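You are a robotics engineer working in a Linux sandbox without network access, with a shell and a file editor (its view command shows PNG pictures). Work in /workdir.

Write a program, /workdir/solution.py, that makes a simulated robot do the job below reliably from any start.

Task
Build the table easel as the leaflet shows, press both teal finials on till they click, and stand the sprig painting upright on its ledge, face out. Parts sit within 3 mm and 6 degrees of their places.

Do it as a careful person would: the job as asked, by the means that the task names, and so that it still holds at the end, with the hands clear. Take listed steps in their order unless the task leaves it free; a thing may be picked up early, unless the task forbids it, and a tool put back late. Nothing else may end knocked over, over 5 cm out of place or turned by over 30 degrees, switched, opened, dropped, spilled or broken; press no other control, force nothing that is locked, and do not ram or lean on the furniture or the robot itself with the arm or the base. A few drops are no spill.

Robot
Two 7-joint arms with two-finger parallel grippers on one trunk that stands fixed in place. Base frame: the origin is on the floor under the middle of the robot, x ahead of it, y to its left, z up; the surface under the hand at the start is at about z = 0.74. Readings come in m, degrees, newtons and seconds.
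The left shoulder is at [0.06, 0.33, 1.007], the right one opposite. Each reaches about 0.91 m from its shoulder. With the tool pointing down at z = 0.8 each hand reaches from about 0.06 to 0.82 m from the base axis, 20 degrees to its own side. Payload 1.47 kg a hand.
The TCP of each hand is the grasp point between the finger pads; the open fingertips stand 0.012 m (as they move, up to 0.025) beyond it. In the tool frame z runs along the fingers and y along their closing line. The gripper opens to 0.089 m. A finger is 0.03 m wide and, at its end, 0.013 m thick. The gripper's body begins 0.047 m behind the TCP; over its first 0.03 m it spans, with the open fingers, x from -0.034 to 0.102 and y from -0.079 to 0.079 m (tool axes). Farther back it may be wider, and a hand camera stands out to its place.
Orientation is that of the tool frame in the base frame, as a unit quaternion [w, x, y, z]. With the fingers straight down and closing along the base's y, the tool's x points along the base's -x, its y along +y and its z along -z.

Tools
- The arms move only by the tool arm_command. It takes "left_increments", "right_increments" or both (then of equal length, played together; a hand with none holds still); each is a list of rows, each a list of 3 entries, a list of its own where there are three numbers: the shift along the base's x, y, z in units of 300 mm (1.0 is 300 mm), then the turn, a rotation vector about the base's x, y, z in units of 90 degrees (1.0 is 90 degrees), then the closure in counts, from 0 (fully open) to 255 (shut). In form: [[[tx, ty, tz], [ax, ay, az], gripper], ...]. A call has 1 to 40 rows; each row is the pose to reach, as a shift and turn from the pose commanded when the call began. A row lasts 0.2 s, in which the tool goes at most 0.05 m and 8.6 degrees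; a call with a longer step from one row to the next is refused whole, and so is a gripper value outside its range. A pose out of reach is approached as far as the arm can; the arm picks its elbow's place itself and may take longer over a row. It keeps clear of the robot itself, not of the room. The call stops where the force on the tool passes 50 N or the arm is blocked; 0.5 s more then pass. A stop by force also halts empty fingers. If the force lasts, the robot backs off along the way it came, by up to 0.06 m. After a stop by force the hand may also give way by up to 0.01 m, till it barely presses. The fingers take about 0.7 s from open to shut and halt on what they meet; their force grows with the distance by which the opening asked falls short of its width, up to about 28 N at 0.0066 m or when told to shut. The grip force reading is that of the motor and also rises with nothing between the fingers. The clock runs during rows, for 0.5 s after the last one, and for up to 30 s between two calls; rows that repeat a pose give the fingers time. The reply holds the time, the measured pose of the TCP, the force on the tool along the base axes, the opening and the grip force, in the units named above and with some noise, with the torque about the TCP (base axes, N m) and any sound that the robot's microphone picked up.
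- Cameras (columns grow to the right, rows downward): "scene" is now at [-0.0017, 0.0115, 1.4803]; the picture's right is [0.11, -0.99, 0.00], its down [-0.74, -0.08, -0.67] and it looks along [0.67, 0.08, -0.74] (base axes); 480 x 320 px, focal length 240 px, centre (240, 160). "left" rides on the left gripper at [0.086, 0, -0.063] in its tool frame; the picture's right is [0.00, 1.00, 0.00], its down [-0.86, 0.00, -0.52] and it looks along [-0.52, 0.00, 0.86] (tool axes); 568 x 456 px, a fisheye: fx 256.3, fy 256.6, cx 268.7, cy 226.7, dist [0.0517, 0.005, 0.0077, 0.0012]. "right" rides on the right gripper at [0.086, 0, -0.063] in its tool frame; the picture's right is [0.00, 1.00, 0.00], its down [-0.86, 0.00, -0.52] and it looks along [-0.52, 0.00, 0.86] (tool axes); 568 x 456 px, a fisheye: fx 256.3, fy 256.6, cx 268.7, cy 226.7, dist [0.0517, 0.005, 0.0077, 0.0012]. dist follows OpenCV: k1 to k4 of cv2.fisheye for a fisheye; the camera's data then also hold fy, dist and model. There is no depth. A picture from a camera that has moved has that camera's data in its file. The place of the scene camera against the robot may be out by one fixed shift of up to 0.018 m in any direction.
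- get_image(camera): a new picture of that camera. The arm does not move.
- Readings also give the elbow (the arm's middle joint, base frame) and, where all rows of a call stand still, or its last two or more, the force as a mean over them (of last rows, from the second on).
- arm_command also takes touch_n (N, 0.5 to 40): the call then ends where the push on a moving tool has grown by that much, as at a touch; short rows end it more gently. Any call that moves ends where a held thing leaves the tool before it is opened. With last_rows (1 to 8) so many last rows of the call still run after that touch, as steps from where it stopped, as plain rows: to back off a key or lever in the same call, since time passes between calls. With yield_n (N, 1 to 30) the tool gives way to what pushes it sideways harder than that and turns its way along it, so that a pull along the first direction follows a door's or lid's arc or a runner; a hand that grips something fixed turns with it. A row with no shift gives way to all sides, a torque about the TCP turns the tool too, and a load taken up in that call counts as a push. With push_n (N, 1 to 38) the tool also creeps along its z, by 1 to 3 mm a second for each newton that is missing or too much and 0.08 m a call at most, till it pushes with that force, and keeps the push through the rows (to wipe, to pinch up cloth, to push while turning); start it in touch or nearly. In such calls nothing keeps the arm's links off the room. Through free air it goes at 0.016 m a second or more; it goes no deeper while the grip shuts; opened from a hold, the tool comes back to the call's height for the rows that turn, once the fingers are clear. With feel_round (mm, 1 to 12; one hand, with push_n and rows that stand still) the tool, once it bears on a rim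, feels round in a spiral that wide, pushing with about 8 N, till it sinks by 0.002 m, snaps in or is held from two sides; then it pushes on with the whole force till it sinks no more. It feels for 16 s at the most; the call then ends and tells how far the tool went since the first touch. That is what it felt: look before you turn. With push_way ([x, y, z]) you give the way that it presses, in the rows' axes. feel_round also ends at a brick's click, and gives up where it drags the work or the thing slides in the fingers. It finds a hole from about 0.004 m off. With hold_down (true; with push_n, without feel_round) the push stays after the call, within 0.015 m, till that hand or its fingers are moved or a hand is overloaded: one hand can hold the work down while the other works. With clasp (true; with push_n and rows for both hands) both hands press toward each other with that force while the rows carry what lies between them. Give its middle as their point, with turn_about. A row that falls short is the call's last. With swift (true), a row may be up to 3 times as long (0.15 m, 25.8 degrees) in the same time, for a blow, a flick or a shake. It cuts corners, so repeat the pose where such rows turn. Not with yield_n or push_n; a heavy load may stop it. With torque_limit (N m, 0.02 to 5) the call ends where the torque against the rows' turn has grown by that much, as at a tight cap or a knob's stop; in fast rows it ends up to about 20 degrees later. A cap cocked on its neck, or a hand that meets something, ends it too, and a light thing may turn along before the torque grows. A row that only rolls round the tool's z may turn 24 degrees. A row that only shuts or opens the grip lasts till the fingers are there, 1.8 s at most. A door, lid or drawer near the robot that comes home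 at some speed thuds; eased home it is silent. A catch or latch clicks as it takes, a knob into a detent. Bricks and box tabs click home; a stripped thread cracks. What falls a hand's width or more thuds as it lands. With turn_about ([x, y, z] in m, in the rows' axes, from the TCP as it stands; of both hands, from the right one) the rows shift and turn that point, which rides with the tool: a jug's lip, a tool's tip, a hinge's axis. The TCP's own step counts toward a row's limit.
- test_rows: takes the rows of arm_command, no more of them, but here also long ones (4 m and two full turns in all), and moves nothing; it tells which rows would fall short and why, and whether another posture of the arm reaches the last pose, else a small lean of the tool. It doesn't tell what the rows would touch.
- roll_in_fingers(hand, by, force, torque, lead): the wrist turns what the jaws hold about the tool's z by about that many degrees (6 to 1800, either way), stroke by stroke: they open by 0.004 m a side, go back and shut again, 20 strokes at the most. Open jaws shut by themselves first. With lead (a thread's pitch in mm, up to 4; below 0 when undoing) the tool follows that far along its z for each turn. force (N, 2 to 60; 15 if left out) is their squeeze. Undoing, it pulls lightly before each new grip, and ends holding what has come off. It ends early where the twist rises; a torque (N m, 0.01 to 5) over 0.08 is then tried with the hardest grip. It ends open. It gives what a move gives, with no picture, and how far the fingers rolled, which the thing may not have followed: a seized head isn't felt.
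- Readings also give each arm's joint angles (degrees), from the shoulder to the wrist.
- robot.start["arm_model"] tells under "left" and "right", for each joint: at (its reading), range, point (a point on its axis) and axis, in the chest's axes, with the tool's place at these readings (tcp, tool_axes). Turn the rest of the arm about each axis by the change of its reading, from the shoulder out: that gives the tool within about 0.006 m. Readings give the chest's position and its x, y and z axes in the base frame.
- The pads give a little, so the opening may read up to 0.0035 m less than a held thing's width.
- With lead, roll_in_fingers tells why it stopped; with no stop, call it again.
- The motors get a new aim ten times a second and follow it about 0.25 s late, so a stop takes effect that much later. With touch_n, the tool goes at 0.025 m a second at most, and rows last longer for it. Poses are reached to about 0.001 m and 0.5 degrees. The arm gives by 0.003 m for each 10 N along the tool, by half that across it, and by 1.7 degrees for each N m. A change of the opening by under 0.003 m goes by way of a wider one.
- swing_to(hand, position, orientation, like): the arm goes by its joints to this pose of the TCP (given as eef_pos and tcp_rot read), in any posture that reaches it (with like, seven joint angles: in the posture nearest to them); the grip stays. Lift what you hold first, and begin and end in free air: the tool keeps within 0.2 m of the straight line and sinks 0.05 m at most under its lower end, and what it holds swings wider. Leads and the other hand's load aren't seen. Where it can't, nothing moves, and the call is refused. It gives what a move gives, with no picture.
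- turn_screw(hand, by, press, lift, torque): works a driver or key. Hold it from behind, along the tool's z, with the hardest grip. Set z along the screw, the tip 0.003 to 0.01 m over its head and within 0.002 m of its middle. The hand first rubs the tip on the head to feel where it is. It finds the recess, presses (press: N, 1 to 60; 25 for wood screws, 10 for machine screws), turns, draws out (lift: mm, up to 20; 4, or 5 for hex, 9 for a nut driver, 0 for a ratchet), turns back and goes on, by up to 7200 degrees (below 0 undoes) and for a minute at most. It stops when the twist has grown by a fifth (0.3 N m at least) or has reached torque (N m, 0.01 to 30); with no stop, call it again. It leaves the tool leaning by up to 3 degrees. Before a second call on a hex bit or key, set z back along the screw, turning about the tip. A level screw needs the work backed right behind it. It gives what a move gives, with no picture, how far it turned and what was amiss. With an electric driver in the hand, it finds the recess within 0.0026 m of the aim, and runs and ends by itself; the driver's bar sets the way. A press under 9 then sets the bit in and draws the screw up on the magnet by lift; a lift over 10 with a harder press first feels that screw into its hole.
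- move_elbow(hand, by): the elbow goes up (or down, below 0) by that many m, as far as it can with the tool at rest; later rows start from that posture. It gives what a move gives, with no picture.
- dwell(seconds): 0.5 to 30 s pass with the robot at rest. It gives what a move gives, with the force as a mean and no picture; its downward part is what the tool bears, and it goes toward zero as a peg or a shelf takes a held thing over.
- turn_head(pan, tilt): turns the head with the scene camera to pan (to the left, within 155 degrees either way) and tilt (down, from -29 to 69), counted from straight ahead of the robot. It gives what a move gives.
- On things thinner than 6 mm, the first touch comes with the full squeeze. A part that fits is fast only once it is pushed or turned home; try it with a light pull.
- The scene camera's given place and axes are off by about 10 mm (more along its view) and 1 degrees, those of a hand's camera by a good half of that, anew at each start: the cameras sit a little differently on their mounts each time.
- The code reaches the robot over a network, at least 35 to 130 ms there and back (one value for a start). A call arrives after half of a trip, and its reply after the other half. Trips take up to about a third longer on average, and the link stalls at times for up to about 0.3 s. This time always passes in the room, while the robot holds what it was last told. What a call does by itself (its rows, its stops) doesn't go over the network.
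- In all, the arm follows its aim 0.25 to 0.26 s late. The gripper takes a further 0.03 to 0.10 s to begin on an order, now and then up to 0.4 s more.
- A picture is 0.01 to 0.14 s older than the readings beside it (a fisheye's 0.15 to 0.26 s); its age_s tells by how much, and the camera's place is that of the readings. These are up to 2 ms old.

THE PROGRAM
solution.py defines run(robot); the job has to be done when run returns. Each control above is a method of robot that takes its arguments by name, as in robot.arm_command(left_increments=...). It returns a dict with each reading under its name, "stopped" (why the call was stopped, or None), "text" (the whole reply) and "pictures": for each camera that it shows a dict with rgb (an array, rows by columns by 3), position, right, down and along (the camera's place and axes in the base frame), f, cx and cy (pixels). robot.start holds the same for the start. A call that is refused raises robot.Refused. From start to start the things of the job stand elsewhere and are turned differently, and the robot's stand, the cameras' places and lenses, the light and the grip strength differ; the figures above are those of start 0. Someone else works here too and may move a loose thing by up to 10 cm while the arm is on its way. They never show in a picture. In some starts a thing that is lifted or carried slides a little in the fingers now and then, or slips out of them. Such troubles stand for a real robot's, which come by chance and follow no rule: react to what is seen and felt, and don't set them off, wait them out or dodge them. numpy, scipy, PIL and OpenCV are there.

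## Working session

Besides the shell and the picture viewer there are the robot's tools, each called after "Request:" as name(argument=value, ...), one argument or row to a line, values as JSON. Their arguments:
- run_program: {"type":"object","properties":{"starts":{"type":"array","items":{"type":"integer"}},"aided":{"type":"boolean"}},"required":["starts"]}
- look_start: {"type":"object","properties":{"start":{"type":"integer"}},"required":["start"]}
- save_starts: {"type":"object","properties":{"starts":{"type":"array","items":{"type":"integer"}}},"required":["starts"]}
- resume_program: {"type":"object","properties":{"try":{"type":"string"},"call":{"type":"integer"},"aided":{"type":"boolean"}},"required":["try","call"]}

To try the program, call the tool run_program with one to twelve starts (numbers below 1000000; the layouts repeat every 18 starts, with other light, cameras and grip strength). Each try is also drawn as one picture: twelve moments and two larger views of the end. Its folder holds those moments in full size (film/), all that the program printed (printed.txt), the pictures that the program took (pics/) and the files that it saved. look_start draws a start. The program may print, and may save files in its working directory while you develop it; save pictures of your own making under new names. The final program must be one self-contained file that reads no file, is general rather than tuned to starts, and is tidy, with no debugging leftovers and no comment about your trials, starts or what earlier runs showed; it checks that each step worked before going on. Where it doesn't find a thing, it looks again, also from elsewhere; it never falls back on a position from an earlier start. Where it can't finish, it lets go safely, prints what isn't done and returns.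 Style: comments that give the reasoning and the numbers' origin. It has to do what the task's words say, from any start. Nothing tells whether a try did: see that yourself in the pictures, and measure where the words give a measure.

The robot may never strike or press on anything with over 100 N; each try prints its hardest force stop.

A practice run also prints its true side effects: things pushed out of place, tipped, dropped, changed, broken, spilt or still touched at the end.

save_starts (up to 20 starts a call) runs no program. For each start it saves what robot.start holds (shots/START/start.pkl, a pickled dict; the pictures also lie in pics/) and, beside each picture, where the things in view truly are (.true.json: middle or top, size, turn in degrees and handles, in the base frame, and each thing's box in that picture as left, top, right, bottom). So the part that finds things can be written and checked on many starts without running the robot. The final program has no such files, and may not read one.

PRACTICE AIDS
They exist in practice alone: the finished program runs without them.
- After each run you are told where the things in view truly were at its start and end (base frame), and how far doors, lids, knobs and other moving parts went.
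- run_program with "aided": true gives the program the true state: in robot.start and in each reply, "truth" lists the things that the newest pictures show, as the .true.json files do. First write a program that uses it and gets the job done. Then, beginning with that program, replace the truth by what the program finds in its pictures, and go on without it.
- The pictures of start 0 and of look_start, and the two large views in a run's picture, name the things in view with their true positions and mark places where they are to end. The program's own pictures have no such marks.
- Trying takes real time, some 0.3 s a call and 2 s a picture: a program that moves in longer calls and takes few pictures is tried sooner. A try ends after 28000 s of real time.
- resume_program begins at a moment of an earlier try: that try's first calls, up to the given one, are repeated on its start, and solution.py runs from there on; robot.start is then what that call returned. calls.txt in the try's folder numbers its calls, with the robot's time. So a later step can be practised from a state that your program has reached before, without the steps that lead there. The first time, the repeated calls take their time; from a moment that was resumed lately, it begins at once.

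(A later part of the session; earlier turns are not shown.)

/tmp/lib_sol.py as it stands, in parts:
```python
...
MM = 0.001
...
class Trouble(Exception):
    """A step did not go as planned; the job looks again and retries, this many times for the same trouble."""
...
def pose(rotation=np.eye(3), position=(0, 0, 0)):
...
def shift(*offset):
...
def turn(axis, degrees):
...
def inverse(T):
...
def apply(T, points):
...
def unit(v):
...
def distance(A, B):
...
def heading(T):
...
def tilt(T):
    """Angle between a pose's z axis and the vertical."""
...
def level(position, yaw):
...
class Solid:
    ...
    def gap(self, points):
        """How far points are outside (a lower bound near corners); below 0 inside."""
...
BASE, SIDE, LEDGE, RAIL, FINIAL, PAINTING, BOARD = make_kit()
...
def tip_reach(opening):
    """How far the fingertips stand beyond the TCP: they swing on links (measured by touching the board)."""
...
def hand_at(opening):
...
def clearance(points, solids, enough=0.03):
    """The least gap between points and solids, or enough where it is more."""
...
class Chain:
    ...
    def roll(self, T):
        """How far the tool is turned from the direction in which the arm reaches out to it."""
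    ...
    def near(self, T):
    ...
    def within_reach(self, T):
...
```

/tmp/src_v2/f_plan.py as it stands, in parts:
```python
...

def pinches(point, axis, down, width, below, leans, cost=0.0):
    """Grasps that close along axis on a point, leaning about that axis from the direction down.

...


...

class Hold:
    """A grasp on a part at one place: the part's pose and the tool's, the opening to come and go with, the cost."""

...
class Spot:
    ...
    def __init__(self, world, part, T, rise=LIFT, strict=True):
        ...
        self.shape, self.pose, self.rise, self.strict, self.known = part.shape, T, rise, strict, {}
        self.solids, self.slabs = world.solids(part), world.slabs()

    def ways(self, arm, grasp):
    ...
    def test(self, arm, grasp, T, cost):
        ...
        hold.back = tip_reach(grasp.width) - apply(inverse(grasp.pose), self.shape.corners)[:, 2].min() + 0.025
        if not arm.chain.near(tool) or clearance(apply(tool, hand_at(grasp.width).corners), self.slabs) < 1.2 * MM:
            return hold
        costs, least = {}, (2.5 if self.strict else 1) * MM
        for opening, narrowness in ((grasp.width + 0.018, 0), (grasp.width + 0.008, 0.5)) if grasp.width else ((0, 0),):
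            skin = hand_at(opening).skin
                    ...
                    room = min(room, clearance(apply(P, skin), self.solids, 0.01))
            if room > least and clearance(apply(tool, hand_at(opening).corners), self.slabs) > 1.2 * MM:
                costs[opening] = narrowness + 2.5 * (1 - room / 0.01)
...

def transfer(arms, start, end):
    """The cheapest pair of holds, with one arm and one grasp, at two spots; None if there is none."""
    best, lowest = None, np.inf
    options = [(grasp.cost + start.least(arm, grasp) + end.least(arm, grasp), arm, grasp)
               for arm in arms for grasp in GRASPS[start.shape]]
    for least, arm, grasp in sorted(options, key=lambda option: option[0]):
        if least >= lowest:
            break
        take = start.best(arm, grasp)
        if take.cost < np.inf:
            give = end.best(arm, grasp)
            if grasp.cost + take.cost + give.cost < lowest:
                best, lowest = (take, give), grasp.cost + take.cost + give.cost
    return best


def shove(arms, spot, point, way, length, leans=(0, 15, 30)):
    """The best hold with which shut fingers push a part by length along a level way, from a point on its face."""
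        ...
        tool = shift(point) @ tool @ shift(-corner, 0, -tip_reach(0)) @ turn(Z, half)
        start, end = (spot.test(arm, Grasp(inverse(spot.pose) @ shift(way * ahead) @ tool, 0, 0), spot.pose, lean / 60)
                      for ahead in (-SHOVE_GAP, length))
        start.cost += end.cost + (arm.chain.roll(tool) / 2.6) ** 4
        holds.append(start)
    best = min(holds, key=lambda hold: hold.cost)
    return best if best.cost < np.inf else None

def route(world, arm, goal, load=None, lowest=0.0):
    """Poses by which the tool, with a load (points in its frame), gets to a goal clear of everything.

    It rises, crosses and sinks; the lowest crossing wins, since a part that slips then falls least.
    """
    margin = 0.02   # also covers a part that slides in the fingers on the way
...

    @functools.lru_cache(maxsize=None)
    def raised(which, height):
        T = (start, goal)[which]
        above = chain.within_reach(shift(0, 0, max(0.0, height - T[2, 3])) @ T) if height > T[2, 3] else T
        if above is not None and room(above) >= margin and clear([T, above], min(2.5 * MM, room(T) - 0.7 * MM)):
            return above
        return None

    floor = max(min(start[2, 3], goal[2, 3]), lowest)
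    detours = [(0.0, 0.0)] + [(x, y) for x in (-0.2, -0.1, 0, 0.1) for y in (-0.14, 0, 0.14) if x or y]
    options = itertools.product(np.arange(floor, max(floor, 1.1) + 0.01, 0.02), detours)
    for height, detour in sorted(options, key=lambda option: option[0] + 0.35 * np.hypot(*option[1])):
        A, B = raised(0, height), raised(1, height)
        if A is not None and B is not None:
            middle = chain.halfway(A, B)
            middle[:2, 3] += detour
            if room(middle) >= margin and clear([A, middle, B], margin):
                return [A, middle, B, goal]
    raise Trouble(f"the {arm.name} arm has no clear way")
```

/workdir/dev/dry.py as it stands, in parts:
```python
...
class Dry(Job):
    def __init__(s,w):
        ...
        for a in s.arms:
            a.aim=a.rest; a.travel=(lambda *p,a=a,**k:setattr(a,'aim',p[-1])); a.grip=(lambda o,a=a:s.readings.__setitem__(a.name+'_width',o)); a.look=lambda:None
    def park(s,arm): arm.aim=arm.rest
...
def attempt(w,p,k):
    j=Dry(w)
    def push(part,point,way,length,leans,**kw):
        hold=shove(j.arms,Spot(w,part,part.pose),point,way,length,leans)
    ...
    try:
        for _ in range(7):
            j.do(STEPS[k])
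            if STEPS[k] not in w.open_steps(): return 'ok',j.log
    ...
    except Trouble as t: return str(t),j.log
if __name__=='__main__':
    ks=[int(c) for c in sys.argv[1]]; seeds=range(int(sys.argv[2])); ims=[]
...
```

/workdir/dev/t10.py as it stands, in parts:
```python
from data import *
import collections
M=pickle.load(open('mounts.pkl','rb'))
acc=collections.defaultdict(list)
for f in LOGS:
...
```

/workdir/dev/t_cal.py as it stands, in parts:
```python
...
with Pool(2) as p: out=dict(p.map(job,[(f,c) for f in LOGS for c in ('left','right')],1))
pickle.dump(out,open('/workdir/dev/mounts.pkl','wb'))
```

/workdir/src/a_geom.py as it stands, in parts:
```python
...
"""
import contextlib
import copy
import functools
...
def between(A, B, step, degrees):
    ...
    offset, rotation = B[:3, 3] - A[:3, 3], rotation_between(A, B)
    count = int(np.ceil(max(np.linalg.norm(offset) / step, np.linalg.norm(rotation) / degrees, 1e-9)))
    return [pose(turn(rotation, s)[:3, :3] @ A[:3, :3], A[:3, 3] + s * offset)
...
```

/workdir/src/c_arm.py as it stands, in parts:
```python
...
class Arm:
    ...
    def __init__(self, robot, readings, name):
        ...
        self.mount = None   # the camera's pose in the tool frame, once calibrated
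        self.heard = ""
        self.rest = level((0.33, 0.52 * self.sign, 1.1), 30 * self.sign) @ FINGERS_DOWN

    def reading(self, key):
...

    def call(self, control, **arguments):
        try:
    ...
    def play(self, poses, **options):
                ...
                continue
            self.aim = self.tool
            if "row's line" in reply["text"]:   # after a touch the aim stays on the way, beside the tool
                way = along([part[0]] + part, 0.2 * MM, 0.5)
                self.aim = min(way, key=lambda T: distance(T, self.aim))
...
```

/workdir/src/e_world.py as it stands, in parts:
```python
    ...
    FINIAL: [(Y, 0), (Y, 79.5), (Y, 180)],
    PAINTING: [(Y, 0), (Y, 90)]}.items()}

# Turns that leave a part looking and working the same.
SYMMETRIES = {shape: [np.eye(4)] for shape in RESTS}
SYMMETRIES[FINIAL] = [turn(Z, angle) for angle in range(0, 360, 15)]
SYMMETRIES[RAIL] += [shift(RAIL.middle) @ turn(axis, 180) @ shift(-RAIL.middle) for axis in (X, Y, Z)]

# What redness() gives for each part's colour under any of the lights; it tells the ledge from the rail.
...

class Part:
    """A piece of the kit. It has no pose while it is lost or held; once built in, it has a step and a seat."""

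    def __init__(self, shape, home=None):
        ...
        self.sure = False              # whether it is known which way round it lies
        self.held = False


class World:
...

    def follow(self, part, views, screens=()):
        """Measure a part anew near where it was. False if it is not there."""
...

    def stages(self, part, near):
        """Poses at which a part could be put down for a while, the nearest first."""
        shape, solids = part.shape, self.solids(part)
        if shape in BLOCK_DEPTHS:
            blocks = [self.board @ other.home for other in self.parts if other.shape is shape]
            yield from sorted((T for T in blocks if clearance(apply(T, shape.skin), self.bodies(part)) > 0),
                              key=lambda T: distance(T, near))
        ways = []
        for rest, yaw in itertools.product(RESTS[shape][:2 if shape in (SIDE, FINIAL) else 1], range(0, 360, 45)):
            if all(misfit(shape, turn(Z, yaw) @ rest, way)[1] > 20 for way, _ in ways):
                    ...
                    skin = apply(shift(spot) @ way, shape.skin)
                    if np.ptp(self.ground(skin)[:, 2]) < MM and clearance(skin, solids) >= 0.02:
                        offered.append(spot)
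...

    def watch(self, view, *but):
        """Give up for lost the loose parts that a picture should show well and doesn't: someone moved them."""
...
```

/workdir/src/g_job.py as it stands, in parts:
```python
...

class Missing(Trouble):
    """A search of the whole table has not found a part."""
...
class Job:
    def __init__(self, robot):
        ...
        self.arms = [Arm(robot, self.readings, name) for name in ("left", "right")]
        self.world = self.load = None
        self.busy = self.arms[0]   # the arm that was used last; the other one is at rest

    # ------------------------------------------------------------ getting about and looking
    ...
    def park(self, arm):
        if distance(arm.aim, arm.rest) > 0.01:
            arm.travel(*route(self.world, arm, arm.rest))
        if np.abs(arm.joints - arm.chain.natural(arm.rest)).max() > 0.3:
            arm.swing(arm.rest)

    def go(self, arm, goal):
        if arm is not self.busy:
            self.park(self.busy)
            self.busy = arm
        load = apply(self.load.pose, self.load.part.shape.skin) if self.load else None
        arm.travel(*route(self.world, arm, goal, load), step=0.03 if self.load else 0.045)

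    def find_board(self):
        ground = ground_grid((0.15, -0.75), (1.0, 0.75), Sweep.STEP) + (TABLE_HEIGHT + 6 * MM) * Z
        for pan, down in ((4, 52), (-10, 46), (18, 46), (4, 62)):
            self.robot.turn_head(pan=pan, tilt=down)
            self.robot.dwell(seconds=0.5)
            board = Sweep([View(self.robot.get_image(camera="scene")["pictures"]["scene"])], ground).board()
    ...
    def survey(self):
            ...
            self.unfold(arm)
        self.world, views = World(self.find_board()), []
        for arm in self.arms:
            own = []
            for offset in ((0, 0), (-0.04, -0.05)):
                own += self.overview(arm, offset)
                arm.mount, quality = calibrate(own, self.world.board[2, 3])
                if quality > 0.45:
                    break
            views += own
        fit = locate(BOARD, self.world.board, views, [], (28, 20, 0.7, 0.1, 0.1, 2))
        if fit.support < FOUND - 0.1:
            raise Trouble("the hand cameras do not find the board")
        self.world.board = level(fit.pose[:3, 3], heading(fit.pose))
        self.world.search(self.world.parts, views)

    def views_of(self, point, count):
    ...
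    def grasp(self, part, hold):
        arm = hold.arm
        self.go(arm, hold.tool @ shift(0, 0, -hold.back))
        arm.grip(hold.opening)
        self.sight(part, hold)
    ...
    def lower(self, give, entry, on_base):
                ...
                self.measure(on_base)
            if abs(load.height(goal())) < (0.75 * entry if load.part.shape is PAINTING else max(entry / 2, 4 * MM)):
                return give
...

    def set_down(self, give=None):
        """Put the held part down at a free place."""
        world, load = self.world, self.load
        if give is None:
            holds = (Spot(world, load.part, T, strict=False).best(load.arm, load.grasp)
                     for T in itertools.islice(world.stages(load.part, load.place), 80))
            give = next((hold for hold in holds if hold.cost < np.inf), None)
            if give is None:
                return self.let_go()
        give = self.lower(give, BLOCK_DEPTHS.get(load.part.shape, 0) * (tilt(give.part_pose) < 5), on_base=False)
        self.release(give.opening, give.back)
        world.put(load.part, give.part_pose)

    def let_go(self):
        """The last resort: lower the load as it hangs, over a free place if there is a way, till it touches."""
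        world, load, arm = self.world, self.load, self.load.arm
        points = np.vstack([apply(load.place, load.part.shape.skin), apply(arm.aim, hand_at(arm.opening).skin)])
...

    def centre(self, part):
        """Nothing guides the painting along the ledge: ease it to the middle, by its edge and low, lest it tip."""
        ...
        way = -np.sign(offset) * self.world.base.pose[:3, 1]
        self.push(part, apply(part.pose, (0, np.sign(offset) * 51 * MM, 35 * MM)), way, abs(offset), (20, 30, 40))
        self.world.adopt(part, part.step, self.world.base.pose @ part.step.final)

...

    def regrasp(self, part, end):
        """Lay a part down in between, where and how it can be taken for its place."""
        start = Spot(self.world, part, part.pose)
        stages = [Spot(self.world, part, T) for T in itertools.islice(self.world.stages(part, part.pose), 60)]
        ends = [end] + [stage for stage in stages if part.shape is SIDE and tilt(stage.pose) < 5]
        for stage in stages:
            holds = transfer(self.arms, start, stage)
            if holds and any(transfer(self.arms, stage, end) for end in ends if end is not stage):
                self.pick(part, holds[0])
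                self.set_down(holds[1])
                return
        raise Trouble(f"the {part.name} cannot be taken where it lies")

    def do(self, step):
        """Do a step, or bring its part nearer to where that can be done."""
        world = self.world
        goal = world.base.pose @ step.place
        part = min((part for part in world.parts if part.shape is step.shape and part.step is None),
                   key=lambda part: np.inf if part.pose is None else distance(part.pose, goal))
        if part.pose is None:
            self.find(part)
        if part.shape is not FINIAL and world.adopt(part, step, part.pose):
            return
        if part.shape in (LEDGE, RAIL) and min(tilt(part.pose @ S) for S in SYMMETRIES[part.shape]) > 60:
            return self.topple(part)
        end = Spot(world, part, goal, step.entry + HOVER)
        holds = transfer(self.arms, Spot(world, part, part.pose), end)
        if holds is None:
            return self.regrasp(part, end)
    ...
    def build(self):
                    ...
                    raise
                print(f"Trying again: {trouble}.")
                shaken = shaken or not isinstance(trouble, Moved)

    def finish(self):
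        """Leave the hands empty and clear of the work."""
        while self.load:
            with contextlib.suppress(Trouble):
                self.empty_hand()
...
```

```bash
cd /workdir; cat > /tmp/e3.py <<'E'
import sys; sys.path.insert(0,'/workdir/dev')
from ed import sub
# ---- survey with recalibration
sub('g','''        self.world, views = World(self.find_board()), []
        for arm in self.arms:
            own = []
            for offset in ((0, 0), (-0.04, -0.05)):
                own += self.overview(arm, offset)
                arm.mount, quality = calibrate(own, self.world.board[2, 3])
                if quality > 0.45:
                    break
            views += own
        fit = locate(BOARD, self.world.board, views, [], (28, 20, 0.7, 0.1, 0.1, 2))
        if fit.support < FOUND - 0.1:
            raise Trouble("the hand cameras do not find the board")
        self.world.board = level(fit.pose[:3, 3], heading(fit.pose))
        self.world.search(self.world.parts, views)
''','''        world = self.world = World(self.find_board())
        own = {arm: [] for arm in self.arms}
        for arm in self.arms:
            for offset in ((0, 0), (-0.04, -0.05)):
                own[arm] += self.overview(arm, offset)
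                arm.mount, quality = calibrate(own[arm], world.board[2, 3])
                if quality > 0.45:
                    break
        views = sum(own.values(), [])
        if not world.follow_board(views, 28):
            raise Trouble("the hand cameras do not find the board")
        fixed = BOARD.at(world.board)
        kept = [(part.shape, locate(part.shape, world.board @ part.home, views, fixed, (2, 2, 0.5, 0.1, 0.1, 1)))
                for part in world.parts if part.home is not None]
        for arm in self.arms:
            arm.mount = recalibrate(own[arm], [(shape, fit.pose) for shape, fit in kept if fit.support > 0.4], fixed)
        world.follow_board(views, 2)
        world.search(world.parts, views)
''')
sub('e','''    def follow(self, part, views, screens=()):''','''    def follow_board(self, views, spread):
        """Measure the board anew, within about spread mm of where it was. False if it is not there."""
        fit = locate(BOARD, self.board, views, self.bodies(), (spread, 0.7 * spread, 0.7, 0.1, 0.1, spread / 14))
        if fit.support > FOUND - 0.1:
            self.board = level(fit.pose[:3, 3], heading(fit.pose))
        return fit.support > FOUND - 0.1

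    def follow(self, part, views, screens=()):''')
# ---- rests and stages
sub('e','''    PAINTING: [(Y, 0), (Y, 90)]}.items()}
''','''    PAINTING: [(Y, 0), (Y, 90)]}.items()}

# From some rests (by their number) no grasp leads to upright. The part is then turned that way some
# 15 degrees past its tipping point and let go, high enough (mm) for the leaning fingers.
TIPPED = {(shape, number): shift(0, 0, height * MM) @ resting(shape, turn(Y, angle)) for shape, number, angle, height in
          [(LEDGE, 1, -45, 3), (LEDGE, 2, 45, 3), (LEDGE, 3, 232, 8), (RAIL, 1, 47, 3), (FINIAL, 2, 125, 9)]}
''')
sub('e','''class Part:
''','''def rest_number(shape, T):
    """Which of its rests a part's pose is nearest to."""
    return int(np.argmin([min(tilt(T @ S @ inverse(rest)) for S in SYMMETRIES[shape]) for rest in RESTS[shape]]))


class Part:
''')
sub('e','''        self.held = False
''','''        self.held = False
        self.failures = collections.Counter()   # for each arm and grasp, how often that led to trouble
''')
sub('a','import contextlib\n','import collections\nimport contextlib\n')
sub('e','''    def stages(self, part, near):
        """Poses at which a part could be put down for a while, the nearest first."""
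        shape, solids = part.shape, self.solids(part)
''','''    def stages(self, part, near, rests):
        """Poses at which a part could be put down for a while, in its block or in one of the rests; near ones first."""
        shape, solids = part.shape, self.solids(part)
''')
sub('e','''itertools.product(RESTS[shape][:2 if shape in (SIDE, FINIAL) else 1], range(0, 360, 45))''','''itertools.product(rests, range(0, 360, 45))''')
sub('e','''                    if np.ptp(self.ground(skin)[:, 2]) < MM and clearance(skin, solids) >= 0.02:''',
'''                    if np.ptp(self.ground(skin)[:, 2]) < MM and clearance(skin, solids) >= 0.025:''')
sub('e','''    def watch(self, view, *but):''','''    def escapes(self, part):
        """Level pushes (way, length) that nothing stands against, those that bring a part most into the open first."""
        skin, solids, options = apply(part.pose, part.shape.skin), self.solids(part), []
        touching = min(clearance(skin, solids), 0) - 1.5 * MM
        for way in (self.board[:3, :3] @ turn(Z, yaw)[:3, 0] for yaw in range(0, 360, 30)):
            for length in np.arange(0.01, 0.125, 0.01):
                middle = apply(inverse(self.board), skin.mean(0) + way * length)
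                if clearance(skin + way * length, solids) < touching:
                    break
                if length > 0.025 and np.all(np.abs(middle[:2]) < (0.13, 0.36)):
                    shadow = self.ground(skin + way * length) * (1, 1, 0) + (self.board[2, 3] + 6 * MM) * Z
                    room = np.min([solid.gap(shadow) for solid in solids], axis=0)
                    options.append((np.minimum(room, 0.035).mean() + 0.3 * min(room.min(), 0.03) - 0.03 * length,
                                    way, length))
        return [option[1:] for option in sorted(options, key=lambda option: -option[0])]

    def watch(self, view, *but):''')
# ---- grasps
f='/workdir/src/f_plan.py'; s=open(f).read()
a=s.index('def pinches('); b=s.index('class Hold:')
s=s[:a]+'''def pinches(point, axis, down, width, below, leans, cost=0.0, offset=8):
    """Grasps that close along axis on a point, leaning about that axis from the direction down.

    The pads' lowest corner comes to lie below the point by below; a leaning pad takes the point
    toward that corner by up to offset. Sizes in mm; a pad is 30 wide.
    """
    grasps = []
    for lean in leans:
        aside, angle = offset * np.clip(lean / 30, -1, 1), np.radians(lean)
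        depth = (below - 15 * abs(np.sin(angle)) + aside * np.sin(angle)) / np.cos(angle)
        T = shift(np.array(point) * MM) @ turn(axis, lean) @ pose(np.transpose([np.cross(axis, down), axis, down]))
        T = T @ shift(aside * MM, 0, depth * MM - tip_reach(width * MM))
        grasps += [Grasp(T @ turn(Z, half), width * MM, cost + abs(lean) / 60) for half in (0, 180)]
    return grasps


LEANS = (0, 12, -12, 24, -24, 36, -36)
DEPTHS = ((5, 0), (-0.5, 3))   # tips 2.5 mm over the ground, or, less sure, high enough to stand over the board's edge
LIFT = 0.03   # a part is first lifted straight up by this much: out of its block, or off what it lies on
SHOVE_GAP = 6 * MM   # fingers that are to push a part come down this far beside it
FINIAL_BULGE = (0, 0, 15.5)

# Grasps that are firm enough to build a part in.
GRASPS = {
    # On the long peg's axis, deep enough to hold the plate and leave the peg clear of the palm.
    # Lying flat, it is taken across its flanks, square to the line that halves their taper, by a hand that
    # leans toward the top: leaning as far the other way then stands it up.
    SIDE: (pinches((24, 0, 135), Y, -Z, 12, 22, LEANS[:5])
           + [grasp for face in (1, -1) for z, cost in ((100, 2), (75, 2), (50, 2.3), (125, 3))
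              for grasp in pinches((19.4 + 0.093 * (z - 100), 0, z), apply(turn(Y, 5.2), X), -face * Y,
                                   44 - 0.335 * (z - 100), 3.5, face * np.array([0, 30, 38, 45, 52, 60]), cost)]),
    # In the middle, where the hand passes between the sides, or at an end, outside them.
    LEDGE: [grasp for y in (0, 64, -64) for below, cost in DEPTHS
            for grasp in pinches((-3.5, y, 7.5), X, -Z, 27, below, LEANS, cost + abs(y) / 32)],
    RAIL: [grasp for y in (0, 24, -24, 48, -48) for below, cost in DEPTHS
           for grasp in pinches((0, y, 7.5), X, -Z, 24, below, LEANS, cost + abs(y) / 30)],
    FINIAL: pinches(FINIAL_BULGE, Y, -Z, 23, 10, LEANS) + pinches(FINIAL_BULGE, Y, -Z, 23, 7.5, LEANS[:5], 1),
    # By the top edge only, so that the rear finger stays under the rail.
    PAINTING: pinches((0, 0, 95), X, -Z, 12, 11, LEANS[:3])}

# Grasps that only serve to lay a part down another way or elsewhere. A bar on its flank or its back is held
# by its upper half, so that it touches down before the leaning fingers do.
LYING = inverse(RESTS[FINIAL][1])[:3, :3] @ -Z   # down, as a lying finial has it
MAKESHIFTS = {
    SIDE: [], PAINTING: [],
    LEDGE: [grasp for y in (0, 32, -32, 60, -60)
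            for x, z, axis, down, width in ((-3.5, 32 / 3, X, -Z, 27), (-11, 10.5, Z, X, 21), (4, 6, Z, -X, 12),
                                            (-3.5, 3, X, Z, 27))
            for grasp in pinches((x, y, z), axis, down, width, 6, LEANS[:5], abs(y) / 30)],
    RAIL: [grasp for y in (0, 24, -24, 48, -48) for grasp in pinches((-7, y, 6), Z, X, 12, 6, LEANS[:5], abs(y) / 30)],
    # From lying to upright the hand leans both ways, so first one corner of the pads and then the other
    # is the lowest: the offsets share the room under the bulge between them.
    FINIAL: (pinches(FINIAL_BULGE, Y, LYING, 23, 9, LEANS[:5]) + pinches(FINIAL_BULGE, Y, Z, 23, 5.5, LEANS)
             + [grasp for lean, offset in ((25, -0.6), (32, 1.2), (40, 3), (48, 4.9), (55, 6.5))
                for grasp in pinches(FINIAL_BULGE, Y, LYING, 23, 10.2, [lean], 0, offset)])}


'''+s[b:]
open(f,'w').write(s)
sub('f','''        self.solids, self.slabs = world.solids(part), world.slabs()
''','''        self.solids, self.slabs, self.failures = world.solids(part), world.slabs(), part.failures
''')
sub('f','''        if not arm.chain.near(tool) or clearance(apply(tool, hand_at(grasp.width).corners), self.slabs) < 1.2 * MM:
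            return hold
        costs, least = {}, (2.5 if self.strict else 1) * MM
''','''        # A part is let down by touch, so a hand that has one already may as well reach the ground first.
        costs, least, lowest = {}, *np.multiply((2.5, 1.2) if self.strict else (1, -3.5), MM)
        if not arm.chain.near(tool) or clearance(apply(tool, hand_at(grasp.width).corners), self.slabs) < lowest:
            return hold
''')
sub('f','''self.slabs) > 1.2 * MM:''','''self.slabs) > lowest:''')
sub('f','''def transfer(arms, start, end):
    """The cheapest pair of holds, with one arm and one grasp, at two spots; None if there is none."""
    best, lowest = None, np.inf
    options = [(grasp.cost + start.least(arm, grasp) + end.least(arm, grasp), arm, grasp)
               for arm in arms for grasp in GRASPS[start.shape]]
    for least, arm, grasp in sorted(options, key=lambda option: option[0]):
        if least >= lowest:
            break
        take = start.best(arm, grasp)
        if take.cost < np.inf:
            give = end.best(arm, grasp)
            if grasp.cost + take.cost + give.cost < lowest:
                best, lowest = (take, give), grasp.cost + take.cost + give.cost
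    return best
''','''def transfer(options, start, end):
    """The cheapest pair of holds at two spots with one of the options (arm, grasp); None if there is none."""
    def own(arm, grasp):
        return grasp.cost + 0.8 * start.failures[arm, grasp]

    def least(option):
        return own(*option) + start.least(*option) + end.least(*option)

    best, lowest = None, np.inf
    for option in sorted(options, key=least):
        if least(option) >= lowest:
            break
        take = start.best(*option)
        if take.cost < np.inf:
            give = end.best(*option)
            if own(*option) + take.cost + give.cost < lowest:
                best, lowest = (take, give), own(*option) + take.cost + give.cost
    return best
''')
sub('f','''def shove(arms, spot, point, way, length, leans=(0, 15, 30)):''','''def shove(arms, spot, point, way, length, leans):''')
sub('f','''        start, end = (spot.test(arm, Grasp(inverse(spot.pose) @ shift(way * ahead) @ tool, 0, 0), spot.pose, lean / 60)
                      for ahead in (-SHOVE_GAP, length))
        start.cost += end.cost + (arm.chain.roll(tool) / 2.6) ** 4
        holds.append(start)
''','''        stroke = [spot.test(arm, Grasp(inverse(spot.pose) @ shift(way * ahead) @ tool, 0, 0), spot.pose, lean / 30)
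                  for ahead in np.linspace(-SHOVE_GAP, length, 2 + int(length / 0.03))]
        stroke[0].cost = max(hold.cost for hold in stroke) + (arm.chain.roll(tool) / 2.6) ** 4
        holds.append(stroke[0])
''')
# ---- route
sub('f','''def route(world, arm, goal, load=None, lowest=0.0):''','''def route(world, arm, goal, load=None):''')
sub('f','''    It rises, crosses and sinks; the lowest crossing wins, since a part that slips then falls least.
''','''    It rises, crosses and sinks, or comes in level from the front. The lowest crossing wins, since a part
    that slips then falls least.
''')
f='/workdir/src/f_plan.py'; s=open(f).read(); a=s.index('    @functools.lru_cache(maxsize=None)\n    def raised')
s=s[:a]+'''    @functools.lru_cache(maxsize=None)
    def exit_from(end, height, front):
        """The poses that lead from the start (0) or the goal (1) into free air at a height, or None."""
        T = (start, goal)[end]
        ahead = shift(-front * world.board[:3, 0]) @ T
        above = chain.within_reach(shift(0, 0, height - T[2, 3]) @ ahead) if height > T[2, 3] else ahead
        free = above is not None and room(above) >= margin
        return [ahead, above] if free and clear([T, ahead, above], min(2.5 * MM, room(T) - 0.7 * MM)) else None

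    floor = min(start[2, 3], goal[2, 3])
    detours = [(0.0, 0.0)] + [(x, y) for x in (-0.2, -0.1, 0, 0.1) for y in (-0.14, 0, 0.14) if x or y]
    options = itertools.product(np.arange(floor, max(floor, 1.1) + 0.01, 0.02), detours, (0, 0.04, 0.07, 0.1))
    for height, detour, front in sorted(options, key=lambda way: way[0] + 0.35 * np.hypot(*way[1]) + 0.5 * way[2]):
        first, last = exit_from(0, height, 0), exit_from(1, height, front)
        if first and last:
            middle = chain.halfway(first[1], last[1])
            middle[:2, 3] += detour
            if room(middle) >= margin and clear([first[1], middle, last[1]], margin):
                return [first[1], middle, last[1], last[0], goal]
    raise Trouble(f"the {arm.name} arm has no clear way")

'''
open(f,'w').write(s)
sub('a','''    count = int(np.ceil(max(np.linalg.norm(offset) / step, np.linalg.norm(rotation) / degrees, 1e-9)))''','''    count = int(np.ceil(max(np.linalg.norm(offset) / step, np.linalg.norm(rotation) / degrees, 1e-9)))''')
# ---- job
sub('g','''class Missing(Trouble):''','''class Cramped(Trouble):
    """A part could not be taken where it lay and was pushed aside, which may have moved others too."""
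    patience = 6


class Missing(Trouble):''')
sub('g','''        self.world = self.load = None
''','''        self.world = self.load = None
        self.attempt = None        # the part, arm and grasp of the move that is under way
''')
sub('g','''        if distance(arm.aim, arm.rest) > 0.01:
            arm.travel(*route(self.world, arm, arm.rest))
        if np.abs(arm.joints - arm.chain.natural(arm.rest)).max() > 0.3:
            arm.swing(arm.rest)

    def go(self, arm, goal):
        if arm is not self.busy:
''','''        if distance(arm.aim, arm.rest) > 0.01:
            try:
                arm.travel(*route(self.world, arm, arm.rest))
            except Trouble:   # feel the way up and toward the shoulder, high enough for the arm to swing
                inward = unit((arm.chain.shoulder - arm.aim[:3, 3]) * (1, 1, 0))
                raised = shift(0, 0, 0.04) @ arm.aim
                arm.move(raised, shift(0.08 * inward + (arm.rest - raised)[2, 3] * Z) @ raised, step=5 * MM, touch_n=8)
                if arm.tool[2, 3] < arm.rest[2, 3] - 0.07:
                    raise
                arm.swing(arm.rest)
        if arm.twist() > 17:
            arm.swing(arm.rest)

    def go(self, arm, goal):
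        # The robot lets the elbow drift; ways are planned for the plain posture, so that is taken again in time.
        if arm is not self.busy or not self.load and (arm.twist() > 50 or arm.strained):
''')
sub('c','''    def call(self, control, **arguments):''','''    def twist(self):
        """By how much the farthest joint is off the plain posture."""
        plain = self.chain.natural(self.tool, strict=False)
        return 180 if plain is None else np.degrees(np.abs(self.joints - plain).max())

    def call(self, control, **arguments):''')
sub('c','''        self.heard = ""
''','''        self.heard = ""
        self.strained = False   # whether it has fallen short of a pose since it last took the plain posture
''')
sub('c','''            self.aim = self.tool
            if "row's line"''','''            self.aim, self.strained = self.tool, self.strained or why == "out of reach"
            if "row's line"''')
sub('c','''        self.aim = self.tool

    def look(self):''','''        self.aim, self.strained = self.tool, False

    def look(self):''')
sub('g','''        if arm.twist() > 17:
''','''        if arm.twist() > 17 or arm.strained:
''')
sub('g','''        arm = hold.arm
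        self.go(arm, hold.tool @ shift(0, 0, -hold.back))
''','''        arm, self.attempt = hold.arm, (part, hold.arm, hold.grasp)
        self.go(arm, hold.tool @ shift(0, 0, -hold.back))
''')
sub('g','''            if abs(load.height(goal())) < (0.75 * entry if load.part.shape is PAINTING else max(entry / 2, 4 * MM)):''',
'''            # A hidden slide blurs the painting's height, and only the lip, a whole entry up, could hold it back.
            slack = 0.75 * entry if load.part.shape is PAINTING else entry / 2 if entry else 0.012
            if abs(load.height(goal())) < slack:''')
f='/workdir/src/g_job.py'; s=open(f).read()
a=s.index('    def set_down('); b=s.index('    def let_go(')
s=s[:a]+'''    def set_down(self, give=None):
        """Put the held part down at a free place. One that is let go past its tipping point stays lost."""
        world, load, shape = self.world, self.load, self.load.part.shape
        if give is None:
            holds = (Spot(world, load.part, T, strict=False).best(load.arm, load.grasp)
                     for T in itertools.islice(world.stages(load.part, load.place, RESTS[shape]), 150))
            give = next((hold for hold in holds if hold.cost < np.inf), None)
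            if give is None:
                return self.let_go()
        in_block = shape in BLOCK_DEPTHS and any(distance(give.part_pose, T) < MM for T in world.blocks(shape))
        give = self.lower(give, BLOCK_DEPTHS[shape] if in_block else 0, on_base=False)
        self.release(give.opening, give.back)
        if min(tilt(give.part_pose @ S @ inverse(rest)) for S in SYMMETRIES[shape] for rest in RESTS[shape]) < 5 or in_block:
            world.put(load.part, give.part_pose)

'''+s[b:]
a=s.index('    def push('); b=s.index('    def centre(')
s=s[:a]+'''    def push(self, hold, way, length):
        """Push a part along with shut fingers, no harder than the loose base and board stand."""
        arm, back = hold.arm, shift(0, 0, -hold.back)
        self.go(arm, hold.tool @ back)
        arm.grip(0)
        if not arm.feel(hold.tool, 4, step=5 * MM):
            arm.settle(hold.tool, 0.6 * MM)
            arm.feel(shift(way * (SHOVE_GAP + length)) @ arm.aim, 4, step=2 * MM if length < 0.02 else 5 * MM)
        clear = shift(-way * 4 * MM) @ arm.aim
        arm.travel(clear, clear @ back, step=0.01)

    def dislodge(self, part):
        """Push a part that no grasp fits out into the open, along a line through its middle."""
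        spot, skin = Spot(self.world, part, part.pose), apply(part.pose, part.shape.skin)
        for way, length in self.world.escapes(part)[:40]:
            hold = shove(self.arms, spot, contact(skin, way), way, length, (0, 15))
            if hold:
                self.push(hold, way, length)
                self.world.put(part, shift(way * length) @ part.pose)
                self.world.put(part, None)
                raise Cramped(f"the {part.name} had to be pushed clear")
        raise Trouble(f"the {part.name} cannot be taken where it lies")

'''+s[b:]
a=s.index('    def regrasp('); b=s.index('    def do(')
s=s[:a]+'''    def regrasp(self, part, end):
        """Lay a part down in between, where and how it can be taken for its place, or at least is nearer to that."""
        world, shape, start = self.world, part.shape, Spot(self.world, part, part.pose)
        firm = list(itertools.product(self.arms, GRASPS[shape]))
        every = firm + list(itertools.product(self.arms, MAKESHIFTS[shape]))
        usable = [option for option in every if start.best(*option).cost < np.inf]
        tipped = TIPPED.get((shape, rest_number(shape, part.pose)))
        rests = RESTS[shape][:2 if shape in (SIDE, FINIAL) else 1] if tipped is None else [tipped]
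        stages = [Spot(world, part, T) for T in itertools.islice(world.stages(part, part.pose, rests), 120 * bool(usable))]

        @functools.lru_cache(maxsize=None)
        def upright_stages():
            ready = (stage for stage in stages if tilt(stage.pose) < 5 and transfer(firm, stage, end))
            return list(itertools.islice(ready, 6))

        for leads_on in (lambda stage: tipped is not None or transfer(firm, stage, end),
                         lambda stage: any(transfer(every, stage, other) for other in upright_stages())):
            for stage in stages:
                holds = transfer(usable, start, stage)
                if holds and leads_on(stage):
                    self.pick(part, holds[0])
                    return self.set_down(holds[1])
        self.dislodge(part)

'''+s[b:]
open(f,'w').write(s)
sub('g','''        if part.shape in (LEDGE, RAIL) and min(tilt(part.pose @ S) for S in SYMMETRIES[part.shape]) > 60:
            return self.topple(part)
''','')
sub('g','''        holds = transfer(self.arms, Spot(world, part, part.pose), end)
''','''        holds = transfer(itertools.product(self.arms, GRASPS[part.shape]), Spot(world, part, part.pose), end)
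''')
sub('g','''        self.push(part, apply(part.pose, (0, np.sign(offset) * 51 * MM, 35 * MM)), way, abs(offset), (20, 30, 40))
''','''        edge = apply(part.pose, (0, np.sign(offset) * 51 * MM, 35 * MM))
        hold = shove(self.arms, Spot(self.world, part, part.pose), edge, way, abs(offset), (20, 30, 40))
        if hold is None:
            raise Trouble("there is no room to push the painting to the middle")
        self.push(hold, way, abs(offset))
''')
sub('g','''                print(f"Trying again: {trouble}.")
                shaken = shaken or not isinstance(trouble, Moved)
''','''                print(f"Trying again: {trouble}.")
                if not isinstance(trouble, Moved):
                    shaken = True
                    if self.attempt:
                        self.attempt[0].failures[self.attempt[1:]] += 1
            self.attempt = None
''')
sub('e','''            blocks = [self.board @ other.home for other in self.parts if other.shape is shape]
            yield from sorted((T for T in blocks if clearance''','''            yield from sorted((T for T in self.blocks(shape) if clearance''')
sub('e','''    def stages(self''','''    def blocks(self, shape):
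        """The poses in which parts of a kind stand in their blocks."""
        return [self.board @ part.home for part in self.parts if part.shape is shape]

    def stages(self''')
sub('f','''def shove(arms''','''def contact(skin, way):
    """Where fingers that come along a way, aimed at a part's middle, meet it: 3 mm under its top there."""
    offsets = skin - skin.mean(0)
    lane = offsets[np.abs(offsets @ np.cross(Z, way)) < 14 * MM]
    first = lane[lane @ way < (lane @ way).min() + 4 * MM]
    return skin.mean(0) + way * (first @ way).min() + Z * (first[:, 2].max() - min(6 * MM, 0.5 * np.ptp(first[:, 2]) + 2 * MM))


def shove(arms''')
E
python /tmp/e3.py; python - <<'E'
s=open('/workdir/dev/dry.py').read()
a=s.index("    def push(part,point"); b=s.index("    try:\n        for _ in range(7)")
s=s[:a]+'''    def push(hold,way,length):
        j.go(hold.arm,hold.tool@shift(0,0,-hold.back)); j.log.append('push')
        T=drop(w,p,shift(way*length)@p.pose)
        if T is None: raise Trouble('ends high')
        j.true=w.settled(p.shape,T)
    j.push=push
    def set_down(give):
        Job.set_down(j,give)
        if p.pose is None:
            T=give.part_pose; n={(LEDGE,3):1,(FINIAL,2):1}.get((p.shape,j.was),0); c=w.ground(apply(T,p.shape.middle)); j.log.append('ttip')
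            j.true=min((level(c,yaw)@RESTS[p.shape][n] for yaw in range(0,360,5)),key=lambda P:misfit(p.shape,P,T)[1])
    j.set_down=set_down
    try:
        for _ in range(7):
            if p.pose is None: j.find(p)
            j.was=rest_number(p.shape,p.pose)
            with contextlib.suppress(Cramped): j.do(STEPS[k])
            if STEPS[k] not in w.open_steps(): return 'ok',j.log
        return 'loop',j.log
    except Trouble as t: return str(t),j.log
'''+s[s.index("if __name__"):]
s=s.replace("a.look=lambda:None","a.look=lambda:None; a.twist=lambda:0")
open('/workdir/dev/dry.py','w').write(s)
E
cd dev; (timeout 560 python dry.py 014 1 > /tmp/o1 2>&1 & sleep 2; timeout 560 python dry.py 235 1 > /tmp/o2 2>&1; wait); cat /tmp/o1 /tmp/o2
```

```text
left side {'ok ii': 3, 'ok i': 15} 51s
  1 9 0 the side cannot be taken where it lies [] [387. -33. 766.] tilt 92 0s
right side {'ok ii': 5, 'ok i': 10, 'ok iii': 2, 'the side cannot be taken where it lies': 1} 72s
  4 0 0 the finial cannot be taken where it lies [] [664.  49. 758.] tilt 0 19s
  4 2 0 the finial cannot be taken where it lies [] [485. 246. 757.] tilt 80 4s
  4 5 0 the finial cannot be taken where it lies [] [ 546. -225.  757.] tilt 80 5s
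  4 6 0 the finial cannot be taken where it lies [] [531.  95. 776.] tilt 180 10s
  4 8 0 the finial cannot be taken where it lies [] [510. 168. 757.] tilt 80 5s
  4 9 0 the finial cannot be taken where it lies ['push', 'push'] [449. 120. 757.] tilt 80 14s
  4 13 0 the right arm has no clear way ['pick36'] [536.  42. 776.] tilt 180 10s
  4 17 0 the left arm has no clear way ['pick0', 'put55', 'ttip', 'pick12', 'put12', 'pick25'] [470. 251. 758.] tilt 180 28s
left finial {'the finial cannot be taken where it lies': 6, 'ok ituuuuii': 1, 'ok i': 4, 'ok iii': 1, 'ok itiii': 2, 'ok itii': 2, 'the right arm has no clear way': 1, 'the left arm has no clear way': 1} 279s
  2 8 0 the left arm has no clear way [] [444. 268. 768.] tilt 155 5s
  2 12 0 loop ['push', 'push', 'push', 'push', 'push', 'push', 'push'] [600. 248. 753.] tilt 156 4s
  2 16 0 loop ['push', 'push', 'push', 'push', 'push', 'pick27', 'put53', 'ttip', 'pick0', 'put45', 'ttip'] [575. 271. 753.] tilt 156 5s
ledge {'ok i': 4, 'ok iti': 7, 'ok ititi': 2, 'the left arm has no clear way': 1, 'loop': 2, 'ok ii': 1, 'ok itii': 1} 104s
  3 0 0 the rail cannot be taken where it lies [] [648. 123. 774.] tilt 90 10s
  3 1 0 loop ['push', 'push', 'push', 'push', 'push', 'push', 'push'] [708.  95. 759.] tilt 102 162s
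  3 2 0 loop ['push', 'push', 'push', 'push', 'push', 'push', 'push'] [577.  36. 758.] tilt 90 270s
```

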